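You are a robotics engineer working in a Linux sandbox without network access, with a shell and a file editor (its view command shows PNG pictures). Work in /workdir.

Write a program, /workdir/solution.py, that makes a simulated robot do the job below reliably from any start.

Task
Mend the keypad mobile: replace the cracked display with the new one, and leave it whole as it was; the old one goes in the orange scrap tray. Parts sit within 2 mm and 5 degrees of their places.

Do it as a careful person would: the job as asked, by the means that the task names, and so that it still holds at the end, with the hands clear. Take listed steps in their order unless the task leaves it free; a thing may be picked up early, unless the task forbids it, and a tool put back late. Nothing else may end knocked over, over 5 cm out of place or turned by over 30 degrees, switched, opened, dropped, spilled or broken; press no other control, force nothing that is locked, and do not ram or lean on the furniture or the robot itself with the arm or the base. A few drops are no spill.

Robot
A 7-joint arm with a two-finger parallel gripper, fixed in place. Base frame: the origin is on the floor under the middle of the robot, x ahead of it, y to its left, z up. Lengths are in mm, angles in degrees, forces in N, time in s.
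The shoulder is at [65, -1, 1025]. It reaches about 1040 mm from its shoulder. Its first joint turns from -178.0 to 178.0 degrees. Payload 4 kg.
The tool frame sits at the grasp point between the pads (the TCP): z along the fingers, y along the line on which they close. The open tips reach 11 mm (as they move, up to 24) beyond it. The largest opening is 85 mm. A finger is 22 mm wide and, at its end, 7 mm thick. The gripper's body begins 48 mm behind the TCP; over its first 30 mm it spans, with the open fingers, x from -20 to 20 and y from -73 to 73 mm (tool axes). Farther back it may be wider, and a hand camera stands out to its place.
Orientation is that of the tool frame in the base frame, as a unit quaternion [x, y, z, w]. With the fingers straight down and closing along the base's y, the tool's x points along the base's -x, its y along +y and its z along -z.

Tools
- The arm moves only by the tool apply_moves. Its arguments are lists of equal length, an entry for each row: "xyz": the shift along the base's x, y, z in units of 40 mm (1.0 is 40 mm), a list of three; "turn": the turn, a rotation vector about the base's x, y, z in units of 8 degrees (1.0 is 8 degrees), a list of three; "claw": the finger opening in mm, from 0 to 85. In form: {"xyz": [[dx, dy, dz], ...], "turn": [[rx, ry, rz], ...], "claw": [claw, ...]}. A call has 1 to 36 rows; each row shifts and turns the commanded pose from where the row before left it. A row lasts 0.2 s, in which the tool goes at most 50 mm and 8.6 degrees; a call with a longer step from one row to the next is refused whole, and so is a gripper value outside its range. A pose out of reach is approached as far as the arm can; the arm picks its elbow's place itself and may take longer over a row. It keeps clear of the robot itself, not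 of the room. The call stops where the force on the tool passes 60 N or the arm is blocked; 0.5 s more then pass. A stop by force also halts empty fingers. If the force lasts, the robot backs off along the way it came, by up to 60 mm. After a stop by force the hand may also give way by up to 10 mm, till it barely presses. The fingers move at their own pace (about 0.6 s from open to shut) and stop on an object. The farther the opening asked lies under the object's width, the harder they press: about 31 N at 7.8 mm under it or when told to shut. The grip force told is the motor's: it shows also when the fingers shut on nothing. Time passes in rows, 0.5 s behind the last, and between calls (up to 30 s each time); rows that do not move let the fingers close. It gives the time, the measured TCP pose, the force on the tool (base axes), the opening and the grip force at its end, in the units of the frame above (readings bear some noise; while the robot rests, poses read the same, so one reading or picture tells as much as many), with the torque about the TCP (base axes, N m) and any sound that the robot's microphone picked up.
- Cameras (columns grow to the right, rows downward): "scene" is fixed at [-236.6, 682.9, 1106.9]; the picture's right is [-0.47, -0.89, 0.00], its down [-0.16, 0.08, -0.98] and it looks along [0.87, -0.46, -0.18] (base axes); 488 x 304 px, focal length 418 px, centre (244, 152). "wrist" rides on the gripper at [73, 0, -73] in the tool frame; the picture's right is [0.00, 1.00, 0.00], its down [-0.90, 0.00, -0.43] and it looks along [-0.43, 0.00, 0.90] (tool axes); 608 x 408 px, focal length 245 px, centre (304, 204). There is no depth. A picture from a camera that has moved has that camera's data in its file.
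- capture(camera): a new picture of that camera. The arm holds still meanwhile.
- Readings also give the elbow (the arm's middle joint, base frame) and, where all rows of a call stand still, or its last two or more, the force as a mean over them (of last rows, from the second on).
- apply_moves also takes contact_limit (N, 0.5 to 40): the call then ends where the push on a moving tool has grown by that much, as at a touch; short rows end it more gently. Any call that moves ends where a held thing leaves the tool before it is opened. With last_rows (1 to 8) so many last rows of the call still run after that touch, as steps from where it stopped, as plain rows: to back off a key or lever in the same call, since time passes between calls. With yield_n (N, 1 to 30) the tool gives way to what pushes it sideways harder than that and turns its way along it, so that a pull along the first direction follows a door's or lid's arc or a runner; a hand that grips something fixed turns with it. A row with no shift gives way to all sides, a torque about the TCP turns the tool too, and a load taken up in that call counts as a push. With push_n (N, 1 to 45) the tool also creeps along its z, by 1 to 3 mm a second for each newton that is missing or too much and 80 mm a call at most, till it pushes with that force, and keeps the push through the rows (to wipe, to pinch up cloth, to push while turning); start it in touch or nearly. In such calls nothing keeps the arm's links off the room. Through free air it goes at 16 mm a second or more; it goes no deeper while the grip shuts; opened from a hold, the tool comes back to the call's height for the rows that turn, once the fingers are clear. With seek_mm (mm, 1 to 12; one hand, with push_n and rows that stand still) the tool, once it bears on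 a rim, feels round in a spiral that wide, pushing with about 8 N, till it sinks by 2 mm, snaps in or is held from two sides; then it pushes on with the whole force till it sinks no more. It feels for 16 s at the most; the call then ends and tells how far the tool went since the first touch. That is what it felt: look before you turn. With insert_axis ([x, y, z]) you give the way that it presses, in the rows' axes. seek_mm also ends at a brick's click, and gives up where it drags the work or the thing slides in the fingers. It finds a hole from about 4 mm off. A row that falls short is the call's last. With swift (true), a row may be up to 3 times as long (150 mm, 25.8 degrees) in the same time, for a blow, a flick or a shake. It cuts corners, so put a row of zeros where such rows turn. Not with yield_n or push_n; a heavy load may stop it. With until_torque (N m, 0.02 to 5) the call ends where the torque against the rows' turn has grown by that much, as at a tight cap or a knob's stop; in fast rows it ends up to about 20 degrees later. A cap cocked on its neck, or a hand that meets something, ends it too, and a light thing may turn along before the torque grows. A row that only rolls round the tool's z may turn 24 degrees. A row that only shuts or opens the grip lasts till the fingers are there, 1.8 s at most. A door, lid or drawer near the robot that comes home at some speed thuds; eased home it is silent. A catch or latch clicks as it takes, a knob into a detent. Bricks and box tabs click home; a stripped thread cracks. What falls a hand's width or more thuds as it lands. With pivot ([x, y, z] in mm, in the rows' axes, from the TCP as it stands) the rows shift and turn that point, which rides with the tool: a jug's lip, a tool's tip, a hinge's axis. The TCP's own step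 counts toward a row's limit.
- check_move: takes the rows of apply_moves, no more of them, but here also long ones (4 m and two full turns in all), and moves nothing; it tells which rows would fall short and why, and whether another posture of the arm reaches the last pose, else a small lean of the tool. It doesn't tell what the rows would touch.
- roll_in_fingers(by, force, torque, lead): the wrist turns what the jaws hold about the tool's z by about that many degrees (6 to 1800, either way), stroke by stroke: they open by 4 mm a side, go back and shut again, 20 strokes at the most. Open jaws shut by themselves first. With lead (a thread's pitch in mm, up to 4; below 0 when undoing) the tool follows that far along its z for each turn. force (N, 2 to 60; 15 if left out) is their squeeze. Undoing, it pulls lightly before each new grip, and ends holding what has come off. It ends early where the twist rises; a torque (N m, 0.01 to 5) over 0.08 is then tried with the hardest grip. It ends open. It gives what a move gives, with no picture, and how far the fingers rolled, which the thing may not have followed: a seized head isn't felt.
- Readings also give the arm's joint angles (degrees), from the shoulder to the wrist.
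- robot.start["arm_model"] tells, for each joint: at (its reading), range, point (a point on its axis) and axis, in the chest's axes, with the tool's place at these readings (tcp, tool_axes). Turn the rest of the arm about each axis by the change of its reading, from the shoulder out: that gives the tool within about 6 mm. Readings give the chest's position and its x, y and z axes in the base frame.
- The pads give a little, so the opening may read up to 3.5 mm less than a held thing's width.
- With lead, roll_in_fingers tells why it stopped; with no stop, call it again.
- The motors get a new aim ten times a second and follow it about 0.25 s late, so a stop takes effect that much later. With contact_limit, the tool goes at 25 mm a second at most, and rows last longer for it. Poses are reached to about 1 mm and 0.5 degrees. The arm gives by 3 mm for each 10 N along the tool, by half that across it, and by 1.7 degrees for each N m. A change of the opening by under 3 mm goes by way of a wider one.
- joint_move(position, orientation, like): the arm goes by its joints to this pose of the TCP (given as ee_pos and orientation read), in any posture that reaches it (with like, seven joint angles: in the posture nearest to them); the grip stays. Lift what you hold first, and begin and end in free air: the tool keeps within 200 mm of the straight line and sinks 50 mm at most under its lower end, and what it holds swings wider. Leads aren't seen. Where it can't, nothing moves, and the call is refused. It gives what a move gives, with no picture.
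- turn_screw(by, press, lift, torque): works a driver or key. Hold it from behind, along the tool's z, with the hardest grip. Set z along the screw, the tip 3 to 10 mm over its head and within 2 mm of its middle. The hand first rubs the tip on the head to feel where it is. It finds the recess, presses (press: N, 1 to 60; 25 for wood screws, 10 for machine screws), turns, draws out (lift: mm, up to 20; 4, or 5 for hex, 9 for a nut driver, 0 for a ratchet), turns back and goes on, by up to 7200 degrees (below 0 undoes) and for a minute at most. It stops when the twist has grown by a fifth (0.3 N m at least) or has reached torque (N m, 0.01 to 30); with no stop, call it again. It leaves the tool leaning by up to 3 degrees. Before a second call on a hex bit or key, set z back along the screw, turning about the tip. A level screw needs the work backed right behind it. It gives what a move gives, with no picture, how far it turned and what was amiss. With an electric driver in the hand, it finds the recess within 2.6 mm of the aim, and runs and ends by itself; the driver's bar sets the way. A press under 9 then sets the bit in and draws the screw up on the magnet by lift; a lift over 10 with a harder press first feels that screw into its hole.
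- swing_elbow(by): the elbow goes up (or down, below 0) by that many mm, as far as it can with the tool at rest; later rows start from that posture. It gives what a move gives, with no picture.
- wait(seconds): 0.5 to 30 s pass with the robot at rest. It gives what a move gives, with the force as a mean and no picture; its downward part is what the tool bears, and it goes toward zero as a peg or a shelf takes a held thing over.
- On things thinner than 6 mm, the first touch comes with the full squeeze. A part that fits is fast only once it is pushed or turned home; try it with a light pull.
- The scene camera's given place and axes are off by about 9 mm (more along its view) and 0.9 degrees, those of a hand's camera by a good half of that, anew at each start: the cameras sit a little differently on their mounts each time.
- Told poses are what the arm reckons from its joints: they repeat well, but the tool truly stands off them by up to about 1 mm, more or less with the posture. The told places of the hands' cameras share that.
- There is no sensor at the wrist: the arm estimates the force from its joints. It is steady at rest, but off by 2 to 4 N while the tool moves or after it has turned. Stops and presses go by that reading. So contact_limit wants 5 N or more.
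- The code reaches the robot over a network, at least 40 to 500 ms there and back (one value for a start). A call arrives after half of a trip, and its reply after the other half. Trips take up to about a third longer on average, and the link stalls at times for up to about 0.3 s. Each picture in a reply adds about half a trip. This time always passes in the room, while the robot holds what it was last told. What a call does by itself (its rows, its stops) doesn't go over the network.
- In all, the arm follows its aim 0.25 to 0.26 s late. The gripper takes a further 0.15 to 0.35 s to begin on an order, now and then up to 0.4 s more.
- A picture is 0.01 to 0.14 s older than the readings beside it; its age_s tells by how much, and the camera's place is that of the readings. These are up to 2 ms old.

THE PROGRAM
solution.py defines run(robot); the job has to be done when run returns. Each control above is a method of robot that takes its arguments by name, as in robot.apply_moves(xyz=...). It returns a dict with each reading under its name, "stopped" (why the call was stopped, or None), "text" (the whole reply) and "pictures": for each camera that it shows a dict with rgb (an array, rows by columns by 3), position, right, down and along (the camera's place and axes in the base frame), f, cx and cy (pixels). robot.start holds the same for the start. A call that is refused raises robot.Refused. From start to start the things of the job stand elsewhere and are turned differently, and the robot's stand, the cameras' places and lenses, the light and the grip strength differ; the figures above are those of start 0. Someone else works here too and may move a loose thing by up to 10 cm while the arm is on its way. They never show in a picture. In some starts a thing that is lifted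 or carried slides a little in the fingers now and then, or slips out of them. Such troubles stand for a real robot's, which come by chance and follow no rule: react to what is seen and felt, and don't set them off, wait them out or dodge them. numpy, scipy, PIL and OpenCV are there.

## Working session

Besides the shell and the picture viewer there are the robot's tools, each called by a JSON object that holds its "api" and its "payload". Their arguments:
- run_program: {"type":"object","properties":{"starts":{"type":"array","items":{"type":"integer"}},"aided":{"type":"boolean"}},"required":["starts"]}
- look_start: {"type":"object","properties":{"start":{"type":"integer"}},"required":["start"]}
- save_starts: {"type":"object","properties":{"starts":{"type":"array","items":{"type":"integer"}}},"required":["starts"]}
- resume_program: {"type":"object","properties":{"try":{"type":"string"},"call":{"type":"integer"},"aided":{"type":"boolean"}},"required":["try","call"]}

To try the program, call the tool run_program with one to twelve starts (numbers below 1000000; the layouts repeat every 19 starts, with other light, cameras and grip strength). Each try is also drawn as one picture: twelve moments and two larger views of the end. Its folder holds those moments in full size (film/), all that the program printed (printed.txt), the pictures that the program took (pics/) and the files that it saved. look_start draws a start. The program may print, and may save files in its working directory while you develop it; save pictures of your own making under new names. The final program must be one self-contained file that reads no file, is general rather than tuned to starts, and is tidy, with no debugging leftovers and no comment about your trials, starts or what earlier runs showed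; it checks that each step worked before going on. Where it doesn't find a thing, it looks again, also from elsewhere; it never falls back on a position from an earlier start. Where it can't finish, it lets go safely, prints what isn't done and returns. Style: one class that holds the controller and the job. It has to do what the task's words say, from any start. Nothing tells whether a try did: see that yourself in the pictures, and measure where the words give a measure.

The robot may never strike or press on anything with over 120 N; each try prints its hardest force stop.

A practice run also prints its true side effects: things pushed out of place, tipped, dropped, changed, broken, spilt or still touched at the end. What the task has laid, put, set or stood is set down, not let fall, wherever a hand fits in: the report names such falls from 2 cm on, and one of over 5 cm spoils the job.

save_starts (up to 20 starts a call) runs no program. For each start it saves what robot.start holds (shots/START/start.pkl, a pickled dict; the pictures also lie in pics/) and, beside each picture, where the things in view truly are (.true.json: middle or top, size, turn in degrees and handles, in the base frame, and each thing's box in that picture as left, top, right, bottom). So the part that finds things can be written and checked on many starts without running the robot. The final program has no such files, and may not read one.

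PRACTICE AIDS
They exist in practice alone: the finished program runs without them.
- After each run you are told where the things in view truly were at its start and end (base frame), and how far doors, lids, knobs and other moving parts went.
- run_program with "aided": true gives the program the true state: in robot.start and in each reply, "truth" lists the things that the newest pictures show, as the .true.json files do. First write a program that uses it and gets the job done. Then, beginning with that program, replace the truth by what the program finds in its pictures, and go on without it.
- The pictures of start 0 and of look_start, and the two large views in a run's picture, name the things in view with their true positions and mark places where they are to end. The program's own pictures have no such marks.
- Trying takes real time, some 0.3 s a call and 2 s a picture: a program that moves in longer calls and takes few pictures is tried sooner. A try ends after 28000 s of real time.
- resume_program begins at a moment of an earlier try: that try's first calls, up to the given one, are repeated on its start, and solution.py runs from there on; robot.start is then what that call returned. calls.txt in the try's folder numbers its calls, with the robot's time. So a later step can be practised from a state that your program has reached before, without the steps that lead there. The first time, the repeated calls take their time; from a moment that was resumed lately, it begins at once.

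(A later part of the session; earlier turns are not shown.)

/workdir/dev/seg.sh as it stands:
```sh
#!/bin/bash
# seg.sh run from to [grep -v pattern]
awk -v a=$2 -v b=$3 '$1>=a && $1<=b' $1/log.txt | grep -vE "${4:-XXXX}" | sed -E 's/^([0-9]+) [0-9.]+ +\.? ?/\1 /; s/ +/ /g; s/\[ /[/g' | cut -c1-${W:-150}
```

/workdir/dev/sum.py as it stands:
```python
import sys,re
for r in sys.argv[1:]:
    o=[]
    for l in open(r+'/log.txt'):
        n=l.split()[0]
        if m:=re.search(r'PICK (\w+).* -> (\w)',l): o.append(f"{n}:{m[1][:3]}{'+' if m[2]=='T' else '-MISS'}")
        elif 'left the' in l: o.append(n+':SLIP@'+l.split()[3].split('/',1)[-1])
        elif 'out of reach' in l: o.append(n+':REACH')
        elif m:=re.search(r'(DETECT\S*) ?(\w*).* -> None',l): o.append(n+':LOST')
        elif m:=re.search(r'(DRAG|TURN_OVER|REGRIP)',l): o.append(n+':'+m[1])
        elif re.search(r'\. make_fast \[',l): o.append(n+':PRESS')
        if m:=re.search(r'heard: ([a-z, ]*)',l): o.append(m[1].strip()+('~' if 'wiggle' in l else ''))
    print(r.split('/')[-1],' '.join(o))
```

```bash
cd /workdir && python3 dev/sum.py runs/014_*; dev/seg.sh runs/014_start6 62 100 "descend.*\] w [0-9.]+ [0-9.]+$"
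```

```text
014_start2 51:new+ 58:TURN_OVER 66:new-MISS 66:TURN_OVER pop 88:cov+ pop 116:fra+ 123:TURN_OVER 137:fra+ 143:TURN_OVER
014_start6 50:new+ 57:TURN_OVER 65:new-MISS 65:TURN_OVER pop 88:cov+ pop 119:fra+ 126:TURN_OVER 144:fra+ 149:TURN_OVER
014_start9 47:new+ 54:TURN_OVER 63:new-MISS 63:TURN_OVER pop 84:cov+ pop 115:fra+ 122:TURN_OVER 138:fra+ 139:REACH 144:TURN_OVER
62 DETECT new display -> [-125.3 -14.2 3.2 -0.0 -0.0 -45.4] score [0.86] 3 free [-125.4 -14.1 3.6 -0.7 -0.9 -45.4]
62 IS_ASIDE new display -> True
63 pick/travel [-105.0 -34.5 60.3 24.4 58.6 -40.6] F [0.1 2.3 -1.2] w 41.2 0.0
64 pick/descend [-104.6 -34.3 29.2 24.5 58.5 -40.7] F [-2.5 -0.6 2.7] w 41.2 0.1 stopped in row 7: the force on the tool changed by as much as was ask
65 turn_over/pick [-104.6 -34.5 28.4 24.8 58.3 -40.1] F [1.2 -2.0 10.2] w 41.6 0.4
65 PICK new display -> False
65 TURN_OVER new display -> None
65 [-24.5, 83.9, -68.0, 134.0, -16.2, -20.6, 109.4]
66 inspect/travel/rise [-104.8 -34.5 59.5 24.3 58.5 -40.7] F [-0.6 0.4 1.7] w 41.2 0.1
67 inspect/travel [-61.8 -14.9 60.8 0.2 0.3 -0.1] F [0.3 -1.7 -0.2] w 70.5 0.1
69 inspect/travel [-125.6 -14.9 59.4 0.0 -0.1 -0.2] F [-1.3 -2.4 0.2] w 70.5 0.0
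70 DETECT new display -> [-125.3 -13.9 3.2 -0.0 -0.0 -45.4] score [0.92] 75 free [-125.5 -13.9 3.9 -0.5 -0.6 -45.5]
71 free_spot/travel [-195.7 -40.0 169.3 0.1 0.1 -0.1] F [-0.7 -0.3 0.5] w 85.2 0.0
72 FREE_SPOT cover -> [-240.0 -15.0 0.0 0.0 0.0 0.0]
73 locate/inspect/travel [27.2 0.3 60.3 0.1 0.1 -0.1] F [-2.6 -1.8 -0.6] w 70.5 0.0
75 locate/inspect/travel [-0.3 0.3 59.7 0.1 0.1 -0.1] F [-3.0 -1.5 -0.1] w 70.5 0.2
76 DETECT cover -> [0.3 -0.1 29.6 0.0 0.0 0.0] score [0.93] 3 free [0.3 -0.1 29.5 0.4 0.0 0.0]
76 IS_ASIDE cover -> False
77 pick/travel [-0.3 0.3 59.6 0.1 0.1 -0.1] F [-2.2 -1.5 -0.5] w 54.3 0.0
83 pick [0.4 -0.8 46.0 -0.0 0.1 -0.1] F [-0.8 -2.1 2.8] w 54.3 0.0
84 pick/grip [0.3 0.1 46.6 0.5 0.1 -0.1] F [2.9 1.5 1.6] w 47.2 12.7
85 pick/grip [0.3 0.1 46.6 0.2 0.2 -0.1] F [-0.2 -0.8 0.3] w 47.2 20.8
86 pick [0.4 -0.2 54.2 -0.1 0.3 -0.1] F [1.8 -1.1 -0.6] w 47.2 21.7 heard: pop
87 carry/travel/rise [0.7 -0.5 59.1 -0.1 0.3 -0.1] F [-0.2 -1.3 1.0] w 47.2 13.6
88 pick/carry/travel [-0.7 -0.2 59.4 -0.1 0.3 -0.1] F [-0.6 -1.6 1.1] w 47.2 13.8
88 PICK cover -> True
89 set_down/carry/travel [-241.0 -14.7 59.2 -0.1 0.2 -0.1] F [2.0 -1.7 1.2] w 47.2 13.1
92 put_aside/set_down/touch [-239.8 -14.2 22.3 0.2 0.2 0.1] F [-1.4 -1.6 -0.1] w 47.2 13.5 stopped in row 6: the force on the tool changed by as much 
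93 put_aside/set_down/touch [-239.8 -14.3 22.3 0.3 0.2 0.0] F [-1.7 -1.7 2.5] w 47.2 13.5
94 put_aside/set_down/release/grip [-240.0 -15.0 21.0 0.3 0.2 0.1] F [-3.5 -1.8 -2.1] w 52.4 0.0
95 put_aside/set_down/release [-240.5 -15.0 32.8 0.3 0.2 0.0] F [-1.5 0.9 0.0] w 52.4 0.1
96 inspect/travel/rise [-240.5 -15.3 60.7 0.3 0.2 0.1] F [-0.5 -1.2 -0.4] w 52.4 0.1
97 locate/inspect/travel [-211.2 -15.1 59.9 -0.3 -0.1 0.1] F [-0.1 -0.2 -0.7] w 70.5 0.0
98 TRUE cover [-240.8 -14.1 3.1] yaw 0.0 tilt 0 [800.0, 806.0]
99 locate/inspect/travel [-240.1 -14.6 59.7 -0.3 -0.2 0.0] F [-0.1 -0.3 -1.1] w 70.5 0.2
100 DETECT cover -> [-240.5 -14.6 5.6 -0.0 -0.0 0.2] score [0.87] 3 free [-240.5 -14.6 5.7 -0.2 0.0 0.2]
100 IS_ASIDE cover -> True
```

```bash
cd /workdir && wc -l dev/main.py && cat dev/main.py | head -520
```

```text
804 dev/main.py
"""Replace the cracked display of a keypad phone.

The front cover and the steel frame are pulled off and laid on the bench, the
cracked display goes into the scrap tray, the new one into its seat, and frame
and cover are snapped back on. Things are found by fitting their outlines to
the wrist camera's pictures; that camera is first calibrated on the phone.

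Poses are 4 x 4 matrices in mm. A thing's frame lies in the middle of its top
face, with x towards the phone's earpiece and z up.
"""
import re
from functools import cache
from types import SimpleNamespace

import cv2
import numpy as np
from numpy.linalg import inv, norm
from scipy.spatial.transform import Rotation

# Weights of R, G and B whose sum is higher inside an outline than outside it.
RED, NOT_RED = (1, -1, 0), (-1, 1, 0)
YELLOW, ORANGE = (0.5, 0.5, -1), (1, 0, -1)
DARK, ANY_COLOUR = (-0.4, -0.4, -0.2), (0, 0, 0)

# An outline is a list of rectangles: x from, x to, half width, z, corner radius, colour and
# the height of the wall under the edge (below zero where that wall faces inwards).
DISPLAY_OUTLINE = [(-22.0, 22.0, 17.0, 0, 2, ANY_COLOUR, 3.2),
                   (-17.0, 20.4, 15.4, 0, 2, DARK, 0),
                   (-21.3, -18.4, 10.0, 0, 2, ORANGE, 0)]
OUTLINES = {
    "phone": [(-55.9, 55.9, 23.4, 0, 9, RED, 0),
              (-49.2, -4.5, 18.2, 0, 3, NOT_RED, 0),
              (9.0, 46.3, 15.3, 0, 3, NOT_RED, 0),
              (-77.9, 77.9, 37.9, -23.1, 4, YELLOW, 0)],
    "cover": [(-55.9, 55.9, 23.4, 0, 9, RED, 5.6),
              (-49.2, -4.5, 18.2, 0, 3, NOT_RED, -1.5),
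              (9.0, 46.3, 15.3, 0, 3, NOT_RED, -1.5)],
    "frame": [(-23.5, 23.5, 18.5, 0, 2, ANY_COLOUR, 2.8),
              (-17.4, 20.8, 15.8, 0, 2, ANY_COLOUR, 0)],
    "cracked display": DISPLAY_OUTLINE,
    "new display": DISPLAY_OUTLINE,
}
SIZES = {"cover": (112, 47, 5.6), "frame": (47, 37, 2.8), "cracked display": (44, 34, 3.2),
         "new display": (44, 34, 3.2), "tray": (100, 80, 22)}
# Where a part's top face sits in the phone: along the phone, and over the bench.
SEATS = {"cover": (0, 29.6), "frame": (26, 27.8), "cracked display": (26, 27.2),
         "new display": (26, 27.2)}
# Heights over the bench.
TRAY_FLOOR, REST, HOVER, SURVEY = 4.0, 13.0, 60.0, 125.0
# The strip of bench, across the phone, in which the hand has room to work.
LANE = (-65.0, 15.0)

FINGERS_DOWN = np.diag([-1.0, 1.0, -1.0, 1.0])
SHOULDER = np.array([60.0, 0.0, 1025.0])
WRIST_TO_TCP, WRIST_REACH = 310.0, 726.0
FINGER_WIDTH, GENTLE_GRIP = 22.0, 14.0

# How far a fit may stray from its guess: x, y, z in mm and the turns in degrees.
LYING = (20, 20, 0.02, 0.02, 0.02, 20)
LEVEL = (20, 20, 20, 0.02, 0.02, 20)
FREE = (20, 20, 10, 15, 15, 20)
GRIPPED = (10, 0.3, 0.02, 0.02, 0.02, 0.5)
SHIFTED = (10, 0.01, 0.02, 0.02, 0.02, 0.02)
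SLID = (10, 0.01, 5, 0.02, 15, 0.02)


def pose(shift=(0, 0, 0), turn=(0, 0, 0)):
    matrix = np.eye(4)
    matrix[:3, :3] = cv2.Rodrigues(np.radians(np.array(turn, float)))[0]
    matrix[:3, 3] = shift
    return matrix


def turn_of(matrix):
    return Rotation.from_matrix(matrix[:3, :3]).as_rotvec(degrees=True)


def yaw_of(matrix):
    return np.degrees(np.arctan2(matrix[1, 0], matrix[0, 0]))


def tilt_of(matrix):
    return np.degrees(np.arccos(min(1.0, abs(matrix[2, 2]))))


def distance(first, second):
    return norm(first[:2, 3] - second[:2, 3])


def raised(matrix, by):
    return pose((0, 0, by)) @ matrix


def levelled(matrix, z):
    return pose((*matrix[:2, 3], z), (0, 0, yaw_of(matrix)))


def is_handy(heading):
    """Whether the wrist can be turned by this much from the phone's direction."""
    return (heading + 142) % 360 < 190


def tip_length(opening):
    """How far the fingertips reach beyond the TCP; they swing on 57.5 mm links."""
    return np.sqrt(57.5 ** 2 - (opening / 2 - 5.5) ** 2) - 33.0


@cache
def outline_of(name, spacing=2.0):
    """Points along a thing's outline, each with its outward normal, colour, wall and rectangle."""
    rows = []
    for ring, (x0, x1, half, z, corner, colour, wall) in enumerate(OUTLINES[name]):
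        along = np.linspace(x0 + corner, x1 - corner, max(0, int((x1 - x0 - 2 * corner) / spacing)))
        across = np.linspace(corner - half, half - corner, int(2 * (half - corner) / spacing))
        for side, end in ((-1, x0), (1, x1)):
            rows += [(x, side * half, z, 0, side, 0, *colour, wall, ring) for x in along]
            rows += [(end, y, z, side, 0, 0, *colour, wall, ring) for y in across]
    rows = np.array(rows, float)
    return SimpleNamespace(points=rows[:, :3], normals=rows[:, 3:6], colours=rows[:, 6:9],
                           walls=rows[:, 9], rings=rows[:, 10])


def robust_solve(misfit, values, spread, scale):
    """Gauss-Newton steps on pixel errors, with outliers damped and the values drawn to zero."""
    prior = np.diag(1 / np.square(spread, dtype=float))
    errors = misfit(values)
    slope = np.array([(misfit(values + step) - errors) / 1e-4
                      for step in 1e-4 * np.eye(len(values))])
    change = np.zeros(len(values))
    for _ in range(6):
        weighted = slope / (1 + ((errors + change @ slope) / scale) ** 2)
        change = -np.linalg.solve(weighted @ slope.T + prior, weighted @ errors + prior @ values)
    return values + change


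class PhoneRepair:
    """The arm's controller, its sight and the repair. A step that fails raises RuntimeError."""

    def __init__(self, robot):
        self.robot = robot
        self.reply = robot.start
        self.aim = self.tool            # the commanded pose of the TCP
        self.claw = 85.0                # the commanded opening
        self.squeeze = 4.5              # how far under a part's width gives a gentle grip
        self.snapped = False            # whether a catch was heard to take since the last pick
        self.camera_error = np.zeros(7)  # shift, turn and zoom of the wrist camera
        self.bench = None               # frame on the bench under the phone's middle
        self.places = {}                # where each thing was last seen or left
        self.spots = {}                 # where each part may be put aside
        self.overturned = {}            # whether each part lies on its face
        self.misses = 0                 # grasps in a row that took nothing
        self.held = None                # the name of the part in the fingers
        self.in_hand = None             # its pose in the tool frame
        self.span = None                # and its width between the fingers

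    # ------------------------------------------------------------------ the job

    def run(self):
        steps = [
            ("find the phone", self.find_phone),
            ("calibrate the camera", self.calibrate),
            ("find the new display and the tray", self.find_supplies),
            ("take the cover off", self.take_off, "cover"),
            ("take the frame off", self.take_off, "frame"),
            ("scrap the cracked display", self.transfer, "cracked display", self.scrap, self.is_scrapped),
            ("fit the new display", self.transfer, "new display", self.lay_in_seat, self.is_seated),
            ("snap the frame on", self.transfer, "frame", self.snap_on, self.make_fast),
            ("snap the cover on", self.transfer, "cover", self.snap_on, self.make_fast)]
        for index, (_, step, *arguments) in enumerate(steps):
            try:
                step(*arguments)
            except (RuntimeError, self.robot.Refused) as trouble:
                left = ", ".join(title for title, *_ in steps[index:])
                print(f"Stopped: {trouble}. Not done: {left}.")
                break
        else:
            print("The display is replaced and the phone is closed.")
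        self.withdraw()

    def transfer(self, name, put, done):
        """Pick a part up wherever it lies and put it away, until it is seen in its place."""
        for _ in range(20):
            self.locate(name)
            if done(name):
                return
            if self.misses % 3 == 2 and distance(self.places[name], self.seat(name)) > 25:
                self.drag(name)
            elif self.overturned.get(name) and name != "cracked display":
                self.turn_over(name)
            elif self.grip_angle(name):
                self.lay_out(name, 0)
            elif self.pick(name):
                put(name)
        raise RuntimeError(f"the {name} could not be brought to its place")

    def take_off(self, name):
        self.spots[name] = self.free_spot(name)
        self.transfer(name, self.put_aside, self.is_aside)

    def withdraw(self):
        """Set down what is still held and lift the hand clear."""
        if self.bench is None:
            return
        if self.held:
            self.touch(80)
            self.release()
        self.rise(SURVEY)

    # --------------------------------------------------------------- setting up

    def find_phone(self):
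        """Look round from high up, beginning where the arm stands."""
        x, y = self.aim[:2, 3] - SHOULDER[:2]
        first = np.degrees(np.arctan2(y, x))
        self.move(raised(self.aim, 1130 - self.aim[2, 3]), claw=85)
        for swing in (0, 35, -35, 70, -70, 18, -18, 105, -105):
            bearing = np.clip(first + swing, -150, 150)
            lookout = pose(SHOULDER, (0, 0, bearing)) @ pose((470, 0, 105), (0, 0, -35)) @ FINGERS_DOWN
            self.change_posture(lookout, [bearing, 20, 0, 70, 0, 90, 145])
            phone = self.spot_phone(self.look())
            if phone is not None:
                self.move(phone @ pose((30, -50, 170)) @ FINGERS_DOWN)
                phone = self.spot_phone(self.look())
            if phone is not None:
                self.bench = raised(phone, -SEATS["cover"][1])
                return
            self.move(raised(self.aim, 1130 - self.aim[2, 3]))
        raise RuntimeError("the phone is nowhere to be seen")

    def spot_phone(self, view):
        """The red patch that fits the cover and its yellow holder; its size tells its distance."""
        red, green, blue = view.image.transpose(2, 0, 1)
        mask = (red > 1.4 * green + 8) & (red > 1.25 * blue) & (red - green > 1.5 * (green - blue))
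        mask = cv2.morphologyEx(mask.astype(np.uint8), cv2.MORPH_CLOSE, np.ones((5, 5), np.uint8))
        camera = self.camera(view)
        fits = []
        for contour in cv2.findContours(mask, cv2.RETR_EXTERNAL, cv2.CHAIN_APPROX_NONE)[0]:
            rays = np.c_[(contour[:, 0] - view.centre) / view.f, np.ones(len(contour))] @ camera[:3, :3].T
            if len(contour) < 60 or rays[:, 2].max() > -0.2:
                continue
            middle, sides, yaw = cv2.minAreaRect((-rays[:, :2] / rays[:, 2:]).astype(np.float32))
            yaw += 90 * (sides[1] > sides[0])
            for length in (106, 109, 112):
                centre = camera[:3, 3] + np.array([*middle, -1]) * length / max(sides)
                fits += [self.fit([view], "phone", pose(centre, (0, 0, yaw + flip)), LEVEL, 5)
                         for flip in (0, 180)]
        best = max(fits, key=lambda fit: fit.score, default=None)
        return levelled(best.pose, best.pose[2, 3]) if best and best.score > 0.6 else None

    def calibrate(self):
        """Measure the bench's height by touch, and the camera's error and the phone's place by sight."""
        views = []
        for shift, yaw in (((0, -25, 125), 0), ((0, 0, 80), 65), ((0, 0, 80), 30),
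                           ((-20, -5, 75), -35), ((35, 0, 70), 5), ((0, 0, 65), -4)):
            self.move(self.bench @ pose(shift, (0, 0, yaw)) @ FINGERS_DOWN)
            views.append(self.look())
        self.adjust(views, 0.01)
        self.travel(self.free_spot("frame") @ FINGERS_DOWN, claw=40)
        self.move(raised(self.aim, -15))
        if not self.touch(50):
            raise RuntimeError("the bench was not felt where it was seen")
        felt = self.tool[2, 3] - tip_length(self.reply["width"]) - self.bench[2, 3]
        self.bench = raised(self.bench, felt)
        self.camera_error[:3] += felt * views[0].told[2, :3]
        self.rise(HOVER)
        if self.adjust(views, 10) < 0.6:
            raise RuntimeError("the pictures of the phone do not agree")
        self.places = {name: self.seat(name) for name in ("cover", "frame", "cracked display")}

    def adjust(self, views, trust_in_height):
        """Fit the camera's error and the phone's pose to all views; gives the share of edges that fit."""
        outline = outline_of("phone")
        guess = self.seat("cover")
        values = np.r_[self.camera_error, np.zeros(6)]
        spread = [6, 6, 10, 1, 1, 1, 0.004, 20, 20, 0.1 / trust_in_height, 0.05, 0.05, 5]

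        def misfit(values):
            self.camera_error = values[:7]
            return self.edge_errors(edges, guess @ pose(values[7:10], values[10:]))

        for reach in (12, 8, 5, 3, 2, 2):
            phone = guess @ pose(values[7:10], values[10:])
            edges = [self.find_edges(view, phone, outline, reach) for view in views]
            values = robust_solve(misfit, values, spread, reach / 4)
            errors = misfit(values)
        phone = guess @ pose(values[7:10], values[10:])
        self.bench = levelled(phone, phone[2, 3] - SEATS["cover"][1])
        return np.sum(abs(errors) < 0.8) / (len(views) * len(outline.points))

    def find_supplies(self):
        """Make sure of the new display and the tray before the phone is opened."""
        for name in ("new display", "tray"):
            self.places[name] = self.places.get("new display", self.bench) @ pose((130, 0, 0))
            self.search(name)

    def seat(self, name):
        along, height = SEATS[name]
        return self.bench @ pose((along, 0, height))

    # ----------------------------------------------------------- handling parts

    def pick(self, name, lean=0.0, along=0.0):
        """Grip a part by two opposite sides and lift it level; tells whether it came along."""
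        place, angle, thickness = self.places[name], self.grip_angle(name), SIZES[name][2]
        span = SIZES[name][angle % 180 == 0]
        clipped = name in ("cover", "frame") and self.is_seated(name)
        # The rounded tips hold a thin part only if they reach down to its underside.
        if name == "cover":
            depth = thickness - (1.0 if clipped else -0.5)
        elif tilt_of(place) < 8 and REST - 2 < self.underside(name) < REST + 5:
            depth = thickness + 0.8
        else:
            depth = thickness + (2.3 if clipped or tilt_of(place) > 8 else 1.8)
        hold = place @ pose((along, 0, -depth), (0, 0, angle))
        slope = -np.degrees(np.arcsin(hold[2, 0]))
        lean += np.clip(slope, -30, 30) - slope
        corner = FINGER_WIDTH / 2 * abs(np.sin(np.radians(lean)))
        grasp = hold @ pose((0, 0, corner), (0, lean, 0)) @ pose((0, 0, tip_length(span))) @ FINGERS_DOWN

        self.misses += 1
        self.travel(grasp, claw=span + 7)
        self.descend(raised(grasp, 3), tolerance=0.6)
        self.move(raised(self.aim, max(-4, grasp[2, 3] - self.tool[2, 3])))
        if norm(self.tool[:3, 3] - grasp[:3, 3]) > 3.5:
            return False
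        self.grip(span - self.squeeze)
        if abs(self.reply["width"] - span) > 1.5:
            self.grip(span + 7)
            return False
        self.squeeze = np.clip(self.squeeze * GENTLE_GRIP / (self.reply["finger_force"] + 0.1), 2.8, 6)
        if clipped:
            self.grip(span - 12)
        self.held, self.span, self.snapped = name, span, False
        self.in_hand = inv(grasp) @ place
        self.in_hand[:3, 3] = (inv(self.tool) @ place)[:3, 3] * (1, 0, 1)
        self.move(raised(self.aim, 8), step=1.5)
        if self.held:
            self.misses = 0
            self.claw = span - self.squeeze
        return self.carry(levelled(place, 0))

    def grip_angle(self, name):
        """The hand's turn against a part: 0 or 180 takes it by its sides, 90 or 270 by its ends."""
        place = inv(self.bench) @ self.places[name]
        by_ends = abs(place[2, 1]) > max(0.12, 2 * abs(place[2, 0]))
        if self.misses % 6 >= 3 and distance(self.places[name], self.seat(name)) > 25:
            by_ends = not by_ends
        angle = 90 if by_ends and name != "cover" else 0
        return angle if is_handy(yaw_of(place) + angle) else angle + 180

    def check_hold(self, spread):
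        """Whether the part is still in the fingers; measures anew how it sits there."""
        if not self.held:
            return False
        views = [self.look()]
        expected = self.tool @ self.in_hand
        best = self.fit(views, self.held, expected, spread, 3)
        others = [self.fit(views, self.held, expected @ pose((slide, 0, 0), (0, pitch, 0)), SLID, 4)
                  for slide in range(-12, 13, 3) for pitch in (-16, -8, 0, 8, 16)]
        other = max(others, key=lambda fit: fit.score)
        if other.score > best.score + 0.12:
            best = other
        self.in_hand = inv(self.tool) @ best.pose
        return True

    def let_go(self):
        """Note that the part has left the fingers, and where."""
        self.places[self.held] = self.tool @ self.in_hand
        self.held = None

    def release(self):
        if self.held:
            self.let_go()
            self.grip(self.reply["width"] + 5)
        self.move(raised(self.aim, 12), step=3)

    def carry(self, place):
        """Bring the held part over a place, low over the bench; tells whether it arrived."""
        if self.held:
            self.travel(place @ inv(self.in_hand))
        return self.held is not None

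    def carry_to_seat(self, name):
        return self.check_hold(GRIPPED) and self.carry(self.seat(name)) and self.check_hold(SHIFTED)

    def set_down(self, name, ground):
        place = raised(ground, SIZES[name][2])
        if self.carry(place):
            self.descend(raised(place, 3) @ inv(self.in_hand), tolerance=3)
            self.touch(10)
            self.release()

    def put_aside(self, name):
        self.set_down(name, self.spots[name])

    def scrap(self, name):
        self.locate("tray")
        self.set_down(name, raised(self.places["tray"], TRAY_FLOOR - SIZES["tray"][2]))

    def lay_in_seat(self, name):
        """Lay the display between the ribs on the board."""
        if self.carry_to_seat(name):
            self.descend(raised(self.seat(name), 2.2) @ inv(self.in_hand), tolerance=0.25)
            self.release()

    def snap_on(self, name):
        """Press the frame or the cover onto its seat, a little further aside each time it sticks."""
        if not self.carry_to_seat(name):
            return
        for x, y in ((0, 0), (0, -0.6), (0.7, 0), (-0.7, 0), (0, 0.6), (0, 0)):
            self.descend(self.seat(name) @ pose((x, y, 3.3)) @ inv(self.in_hand), tolerance=0.25)
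            self.move(raised(self.aim, -5.5), step=1)
            if self.held and not self.snapped:
                self.wiggle(1.5)
            if self.snapped or not self.held:
                break
        self.release()

    def make_fast(self, name):
        """Press a part that lies on its seat home; tells whether it then sits flush and latched."""
        if not self.is_seated(name, slack=2.5):
            return False
        # The tips come down on the side bars, clear of the glass and the keys.
        along, opening = (10, 33) if name == "cover" else (0, 29)
        tips = self.seat(name) @ pose((along, 0, tip_length(opening))) @ FINGERS_DOWN
        self.travel(tips, claw=opening)
        self.descend(raised(tips, 4), tolerance=0.6)
        self.move(raised(self.aim, -10), step=1)
        if not self.snapped:
            self.wiggle(2.0)
        self.locate(name)
        return self.snapped and self.is_seated(name, slack=0.6)

    def is_aside(self, name):
        return self.underside(name) < 1.5 and distance(self.places[name], self.spots.get(name, self.bench)) < 25

    def is_scrapped(self, name):
        return 2 < self.underside(name) < 7 and distance(self.places[name], self.places["tray"]) < 40

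    def is_seated(self, name, slack=0.0):
        offset = inv(self.seat(name)) @ self.places[name]
        return (abs(offset[:2, 3]).max() < 0.85 + slack / 2 and abs(offset[2, 3]) < 0.85 + slack
                and norm(turn_of(offset)) < 2 + slack)

    def underside(self, name):
        """How high over the bench a part lies."""
        return self.places[name][2, 3] - SIZES[name][2] - self.bench[2, 3]

    # ------------------------------------------------------- parts that lie badly

    def lay_out(self, name, yaw):
        """Lay a part flat on a free piece of bench, turned as near to a yaw as the wrist allows."""
        self.spots[name] = self.free_spot(name)
        angle = self.grip_angle(name)
        heading = np.clip((yaw + angle + 225) % 360 - 225, -150, 35)
        if self.pick(name):
            self.set_down(name, self.spots[name] @ pose(turn=(0, 0, heading - angle)))

    def turn_over(self, name):
        """Take a part with the hand leaning one way, and stand it past upright by leaning the other."""
        place = self.places[name]
        heading = yaw_of(inv(self.bench) @ place) + self.grip_angle(name)
        if not self.is_aside(name) or abs((heading + 225) % 360 - 180) > 20:
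            self.lay_out(name, -45 - 180 * (self.grip_angle(name) == 180))
            return
        self.places[name] = place @ pose(turn=(0, 0, self.grip_angle(name)))
        half = SIZES[name][0] / 2
        if self.pick(name, lean=62, along=half - 14):
            standing = self.spots[name] @ pose((half, 0, 3), (0, -107, 0)) @ pose((half, 0, 0))
            target = standing @ inv(self.in_hand)
            self.move(raised(target, 20), step=10)
            self.descend(target, tolerance=2)
            self.release()

    def drag(self, name):
        """Draw a part that cannot be gripped down its slope, or else towards the robot."""
        place = self.places[name]
        way = place[:2, 2] if tilt_of(place) > 5 else SHOULDER[:2] - place[:2, 3]
        start = place @ pose((27 if name == "cover" else 0, 0, 0))
        end = inv(self.bench) @ pose((*(45 * way / norm(way)), 0)) @ start
        end[1, 3] = np.clip(end[1, 3], *LANE)
        self.misses += 1
        self.travel(pose(start[:3, 3], (0, 0, yaw_of(self.bench))) @ FINGERS_DOWN, claw=0)
        if self.touch(45):
            shift = (self.bench @ end - start)[:3, 3]
            self.move(pose(shift) @ self.aim, step=4, contact_limit=15)
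            self.places[name] = pose(0.7 * shift) @ place

    # ------------------------------------------------------------ finding things

    def locate(self, name):
        """Hover over a thing and measure its pose; search if it is not where it was left."""
        for _ in range(5):
            expected = self.places[name]
            if not self.inspect(name, expected, HOVER, 30):
                self.search(name)
            elif distance(self.places[name], expected) < 10:
                return
        raise RuntimeError(f"the {name} cannot be made out")

    def search(self, name):
        """Look for a thing from several places round where it was last known."""
        along = (inv(self.bench) @ self.places[name])[0, 3]
        for shift in (0, -80, 80, -160, 160, -280):
            if self.inspect(name, self.bench @ pose((along + shift, -20, 0)), SURVEY, 125):
                return
        raise RuntimeError(f"the {name} is nowhere to be seen")

    def inspect(self, name, near, height, radius):
        """Look at a place from two sides; tells whether the thing lies within a radius of it."""
        heading = yaw_of(inv(self.bench) @ near)
        over = pose(near[:3, 3], (0, 0, yaw_of(self.bench) + (heading if abs(heading) < 48 else 0)))
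        views = []
        for shift in (85 - SIZES[name][0] / 2, 0):
            lookout = over @ pose((shift, 0, 0)) @ FINGERS_DOWN
            self.travel(lookout, *((HOVER, None) if self.held else (height, 70)))
            views.append(self.look())
        found = self.detect_tray(views[1], near) if name == "tray" else self.detect(views, name, near, radius)
        if found is not None:
            self.places[name] = found
```

```bash
cd /workdir && sed -n '521,1100p' dev/main.py
```

```text
        return found is not None

    def detect(self, views, name, near, radius):
        """The pose of a part: the expected one, refined, or else the best that the views show."""
        def fits(guesses, least):
            fitted = [self.fit(views, name, guess, FREE, 4) for guess in guesses]
            return [fit for fit in fitted if fit.score > least and self.looks_like(views, name, fit.pose)]

        good = fits([near, raised(near, -2)], 0.62)
        if not good:
            for height in (3, 8, 16, 22, 28, 34):
                plane = pose((*near[:2, 3], self.bench[2, 3] + height))
                good += fits(self.match(views[0], name, plane, radius), 0.5)
        if not good:
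            return None
        # On a surface of known height the pose is known more exactly.
        best = max(good, key=lambda fit: fit.score)
        thickness = SIZES[name][2]
        for height in (thickness, TRAY_FLOOR + thickness, REST + thickness, SEATS[name][1]):
            z = self.bench[2, 3] + height
            if abs(best.pose[2, 3] - z) < 1.4 and tilt_of(best.pose) < 2.5:
                return self.fit(views, name, levelled(best.pose, z), LYING, 2).pose
        return best.pose

    def detect_tray(self, view, near):
        """The rim's pose with the most orange inside and bench round it; fingers may hide some."""
        length, width, height = SIZES["tray"]
        best, tray = 0.08, None
        for yaw in range(-120, 60, 4):
            rim = pose((*near[:2, 3], self.bench[2, 3] + height), (0, 0, yaw_of(self.bench) + yaw))
            red, green, blue = self.top_view(view, rim, 190, 190).transpose(2, 0, 1)
            orange = ((red > 1.35 * green) & (green - blue > 0.15 * (red - blue))
                      ) * np.clip((red - blue - 40) / 50, 0, 1)
            bare = np.float32(blue > 1.1 * red + 10)
            score = cv2.blur(orange - bare, (length, width)) * cv2.blur(bare, (length + 40, width + 40))
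            _, share, _, (x, y) = cv2.minMaxLoc(cv2.blur(score, (5, 5)))
            if share > best:
                best, tray = share, rim @ pose((x - 190, y - 190, 0))
        return tray

    def match(self, view, name, plane, radius):
        """The poses in a plane at which the picture's edges best follow a thing's outline."""
        outline = outline_of(name, 5.0)
        points, normals = outline.points, outline.normals
        margin = int(norm(points, axis=1).max()) + 2
        image = self.top_view(view, plane, radius + margin, radius + margin)
        dy, dx = np.gradient(image, axis=(0, 1))
        total = (dx ** 2 + dy ** 2).sum(2) + 40
        layers = [cv2.GaussianBlur(cv2.dilate(
            (((dx * np.cos(a) + dy * np.sin(a)) ** 2).sum(2) / total).astype(np.float32) ** 3,
            np.ones((2, 2))), (3, 3), 0) for a in np.arange(18) * np.pi / 18]
        size = 2 * radius + 1
        guesses = []
        for yaw in range(0, 360, 4):
            turn = pose(turn=(0, 0, yaw))[:2, :3]
            cells = np.rint(points @ turn.T).astype(int) + margin
            bearings = np.degrees(np.arctan2(normals[:, 1], normals[:, 0])) + yaw
            votes = sum(layers[round(bearing / 10) % 18][y:y + size, x:x + size]
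                        for (x, y), bearing in zip(cells, bearings))
            for _ in range(3):
                _, best, _, (x, y) = cv2.minMaxLoc(votes)
                guesses.append((best, x - radius, y - radius, yaw))
                cv2.circle(votes, (x, y), 15, 0, -1)
        kept = []
        for _, x, y, yaw in sorted(guesses, reverse=True):
            if len(kept) < 12 and all(np.hypot(x - a, y - b) > 4 or 12 < abs(yaw - c) < 348 for a, b, c in kept):
                kept.append((x, y, yaw))
        return [plane @ pose((x, y, 0), (0, 0, yaw)) for x, y, yaw in kept]

    def looks_like(self, views, name, place):
        """Tell the frame and the two displays apart, by the orange flex and by the cracks."""
        if name == "cover":
            return True
        strip = np.concatenate([self.top_view(view, place @ pose((-20, 0, 0)), 2, 8) for view in views])
        has_flex = (strip[..., 0] > 1.5 * strip[..., 2] + 10).any(1).mean() > 0.3
        if name == "frame":
            return not has_flex
        glass = self.top_view(views[1], place @ pose((1.7, 0, 0)), 15, 12).mean(2)
        lines = cv2.morphologyEx(glass, cv2.MORPH_TOPHAT, np.ones((5, 5)))
        cracked = np.percentile(lines, 85) > 0.08 * np.median(strip[..., 0])
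        return has_flex and cracked == (name == "cracked display")

    def free_spot(self, name):
        """A bare piece of bench beyond the keypad; the cover leaves the nearest one to the frame."""
        area = self.bench @ pose((-185, -15, 0))
        self.travel(area @ pose((-10, -25, 0)) @ FINGERS_DOWN, 170, claw=85)
        image = cv2.GaussianBlur(self.top_view(self.look(), area, 190, 120), (0, 0), 1.0)
        steps = norm(np.concatenate(np.gradient(image, axis=(0, 1)), axis=2), axis=2)
        taken = (steps > 0.05 * norm(image, axis=2) + 1) | (image[..., 2] <= 0.98 * image[..., 0])
        length, width, _ = SIZES[name]
        crowded = cv2.blur(taken.astype(np.float32), (length + 30, width + 36))
        x, y = np.meshgrid(np.arange(-190, 191), np.arange(-120, 121))
        spots = np.dstack([x, y]) @ area[:2, :2].T + area[:2, 3]
        stretch = np.maximum(norm(spots - SHOULDER[:2], axis=2) - 700, 0)
        cost = 20000 * crowded + 20 * stretch + 2 * abs(y) + 3 * abs(x - (-55 if name == "cover" else 60))
        return pose((*spots.reshape(-1, 2)[cost.argmin()], area[2, 3]), (0, 0, yaw_of(area)))

    # --------------------------------------------------------------------- sight

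    def look(self):
        picture = self.robot.capture(camera="wrist")["pictures"]["wrist"]
        told = pose(picture["position"])
        axes = np.array([picture["right"], picture["down"], picture["along"]]).T
        told[:3, :3] = Rotation.from_matrix(axes).as_matrix()
        image = cv2.GaussianBlur(np.asarray(picture["rgb"], np.float32), (0, 0), 0.6)
        return SimpleNamespace(image=image, told=told, f=picture["f"],
                               centre=np.array([picture["cx"], picture["cy"]]) - 0.5)

    def camera(self, view):
        return view.told @ pose(self.camera_error[:3], self.camera_error[3:6])

    def project(self, view, frame, points):
        """The pixels at which points, given in a frame, appear."""
        relative = inv(self.camera(view)) @ frame
        seen = points @ relative[:3, :3].T + relative[:3, 3]
        focal = view.f * (1 + self.camera_error[6])
        return seen[..., :2] / np.maximum(seen[..., 2:], 1) * focal + view.centre

    @staticmethod
    def sample(view, pixels):
        return cv2.remap(view.image, pixels.astype(np.float32), None, cv2.INTER_CUBIC)

    def top_view(self, view, plane, half_x, half_y):
        """The picture laid onto a plane, at one pixel per mm."""
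        x, y = np.meshgrid(np.arange(-half_x, half_x + 1), np.arange(-half_y, half_y + 1))
        return self.sample(view, self.project(view, plane, np.dstack([x, y, 0 * x])))

    def find_edges(self, view, place, outline, reach):
        """The sharpest colour step within reach (in pixels) across each outline point."""
        points, normals, colours = outline.points, outline.normals, outline.colours
        pixels = self.project(view, place, points)
        along = self.project(view, place, points + np.cross((0, 0, 1), normals)) - pixels
        along /= norm(along, axis=1, keepdims=True) + 1e-9
        outward = along[:, ::-1] * (-1, 1)
        offsets = np.arange(-reach - 0.5, reach + 0.51, 0.25)
        line = pixels[:, None] + offsets[:, None] * outward[:, None]
        profile = sum(self.sample(view, line + side * along[:, None]) for side in (-1, 0, 1)) / 3
        drop = profile[:, :-4] - profile[:, 4:]
        step = np.where(colours.any(1)[:, None], (drop * colours[:, None]).sum(2), norm(drop, axis=2))
        before, here, after = step[:, :-2], step[:, 1:-1], step[:, 2:]
        offsets = offsets[3:-3]
        peaks = here * ((here >= before) & (here > after) & (here > 5))
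        best = np.arange(len(points)), (peaks / (1 + (2 * offsets / reach) ** 2)).argmax(1)
        bend = np.minimum(before - 2 * here + after, -1e-6)
        offset = offsets[best[1]] + 0.25 * np.clip(((before - after) / (2 * bend))[best], -1, 1)
        # An edge does not count if it is out of the picture or the wall under it shows as well.
        sight = (inv(place) @ self.camera(view))[:3, 3] - points
        plain = outline.walls * (sight * normals).sum(1) < 0.6 * abs(sight[:, 2])
        plain &= (abs(pixels - view.centre) < view.centre - reach - 2).all(1)
        found = plain & (peaks[best] > 0)
        return SimpleNamespace(view=view, sought=plain.sum(), points=points[found], rings=outline.rings[found],
                               pixels=(pixels + offset[:, None] * outward)[found], outward=outward[found])

    def edge_errors(self, edges, place):
        """By how many pixels the outline, at a pose, lies outside the edges that were found."""
        return np.concatenate([((self.project(seen.view, place, seen.points) - seen.pixels)
                                * seen.outward).sum(1) for seen in edges])

    def fit(self, views, name, guess, spread, reach):
        """Draw a thing's outline onto the pictures' edges; the score is the share that fits."""
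        outline = outline_of(name)

        def misfit(values):
            return self.edge_errors(edges, guess @ pose(values[:3], values[3:]))

        values = np.zeros(6)
        for span in (reach, (reach + 2) / 2, 2, 1.5):
            place = guess @ pose(values[:3], values[3:])
            edges = [self.find_edges(view, place, outline, span) for view in views]
            values = robust_solve(misfit, values, spread, span / 3)
        errors, rings = misfit(values), np.concatenate([seen.rings for seen in edges])
        for ring in set(rings):     # Blur and glare make a whole rectangle swell or shrink.
            errors[rings == ring] -= np.clip(np.median(errors[rings == ring]), -0.8, 0.8)
        sought = max(sum(seen.sought for seen in edges), 0.8 * len(views) * len(outline.points))
        score = np.exp(-(errors / 0.8) ** 2).sum() / sought
        return SimpleNamespace(pose=guess @ pose(values[:3], values[3:]), score=score)

    # -------------------------------------------------------------------- motion

    @property
    def tool(self):
        """The measured pose of the TCP."""
        matrix = pose(self.reply["ee_pos"])
        matrix[:3, :3] = Rotation.from_quat(self.reply["orientation"]).as_matrix()
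        return matrix

    def send(self, shifts, turn=(0, 0, 0), **options):
        """Run rows of shifts (mm), each with the same turn; tells whether all of them ran."""
        self.reply = self.robot.apply_moves(
            xyz=(np.array(shifts) / 40).tolist(), turn=[(np.array(turn) / 8).tolist()] * len(shifts),
            claw=[float(self.claw)] * len(shifts), **options)
        for sound in re.findall(r"\b(?:snap|pop)\b", self.reply["text"]):
            self.snapped = sound == "snap"
        if self.held and self.reply["width"] < self.span - 1.5:
            self.let_go()
        if self.reply["stopped"] or "out of reach" in self.reply["text"]:
            self.aim = self.tool
            return False
        return True

    def move(self, target, claw=None, step=40.0, **options):
        """Go straight to a pose; tells whether nothing stopped the arm."""
        self.claw = self.claw if claw is None else claw
        shift, turn = target[:3, 3] - self.aim[:3, 3], turn_of(target @ inv(self.aim))
        rows = int(max(norm(shift) / step, norm(turn) / 8)) + 1
        for done in range(0, rows, 36):
            if not self.send([shift / rows] * min(36, rows - done), turn / rows, **options):
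                return False
        self.aim = target
        return True

    def change_posture(self, target, like):
        try:
            self.reply = self.robot.joint_move(
                position=target[:3, 3].tolist(), like=[float(angle) for angle in like],
                orientation=Rotation.from_matrix(target[:3, :3]).as_quat().tolist())
            self.aim = target
        except self.robot.Refused:
            self.move(target)

    def grip(self, opening):
        self.claw = min(85.0, opening)
        self.send(np.zeros((2, 3)))

    @staticmethod
    def within_reach(target):
        """The pose, leaning towards the robot as much as the stretched arm needs."""
        outward = (target[:3, 3] - SHOULDER) * (1, 1, 0)
        axis = np.cross(outward, (0, 0, 1)) / norm(outward)
        leaning = target.copy()
        for lean in range(40):
            leaning[:3, :3] = pose(turn=lean * axis)[:3, :3] @ target[:3, :3]
            if norm(leaning[:3, 3] - WRIST_TO_TCP * leaning[:3, 2] - SHOULDER) < WRIST_REACH:
                break
        return leaning

    def rise(self, height):
        lift = self.bench[2, 3] + height - self.aim[2, 3]
        if lift > 1:
            self.move(self.within_reach(raised(self.aim, lift)), step=10 if self.held else 30)

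    def travel(self, target, height=HOVER, claw=None):
        """Go to a height over a pose, never crossing lower than the hover height."""
        target = self.within_reach(raised(target, self.bench[2, 3] + height - target[2, 3]))
        self.rise(HOVER)
        if norm(turn_of(target @ inv(self.aim))) > 120:     # The short way round may be barred.
            self.move(pose(self.aim[:3, 3], (0, 0, yaw_of(self.bench) - 50)) @ FINGERS_DOWN)
        self.move(target, claw, step=20 if self.held else 40)

    def descend(self, target, tolerance):
        """Go down to a pose in stages, taking out the error that the joints' friction leaves."""
        target = self.within_reach(target)
        if not self.move(raised(target, 4), step=5, contact_limit=10):
            return
        for stage, above in enumerate([2] + 14 * [0]):
            error = raised(target, above)[:3, 3] - self.tool[:3, 3]
            twist = turn_of(target @ inv(self.tool))[2]
            arrived = norm(error[:2]) < tolerance + 0.02 * stage and abs(error[2]) < max(tolerance, 0.7)
            blocked = self.tool[2, 3] - self.aim[2, 3] > 3.5
            if blocked or arrived and not above:
                return
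            corrected = pose(turn=(0, 0, 0.7 * twist)) @ self.aim
            corrected[:3, 3] = self.aim[:3, 3] + np.clip(error * (0.8, 0.8, 1), -3, 3)
            self.move(corrected)

    def touch(self, depth):
        """Sink until the hand bears on something; tells whether it does."""
        floor = self.aim[2, 3] - depth
        while self.aim[2, 3] > floor + 0.5:
            self.move(raised(self.aim, floor - self.aim[2, 3]), step=2, contact_limit=6)
            height = self.tool[2, 3]
            self.move(raised(self.aim, -1.5))
            if height - self.tool[2, 3] < 0.5:
                return True
        return False

    def wiggle(self, radius):
        """Circle once round the commanded place."""
        ring = [(radius * np.cos(a), radius * np.sin(a), 0) for a in np.arange(9) * np.pi / 4]
        self.send(np.diff([(0, 0, 0), *ring, (0, 0, 0)], axis=0))


def run(robot):
    PhoneRepair(robot).run()
```

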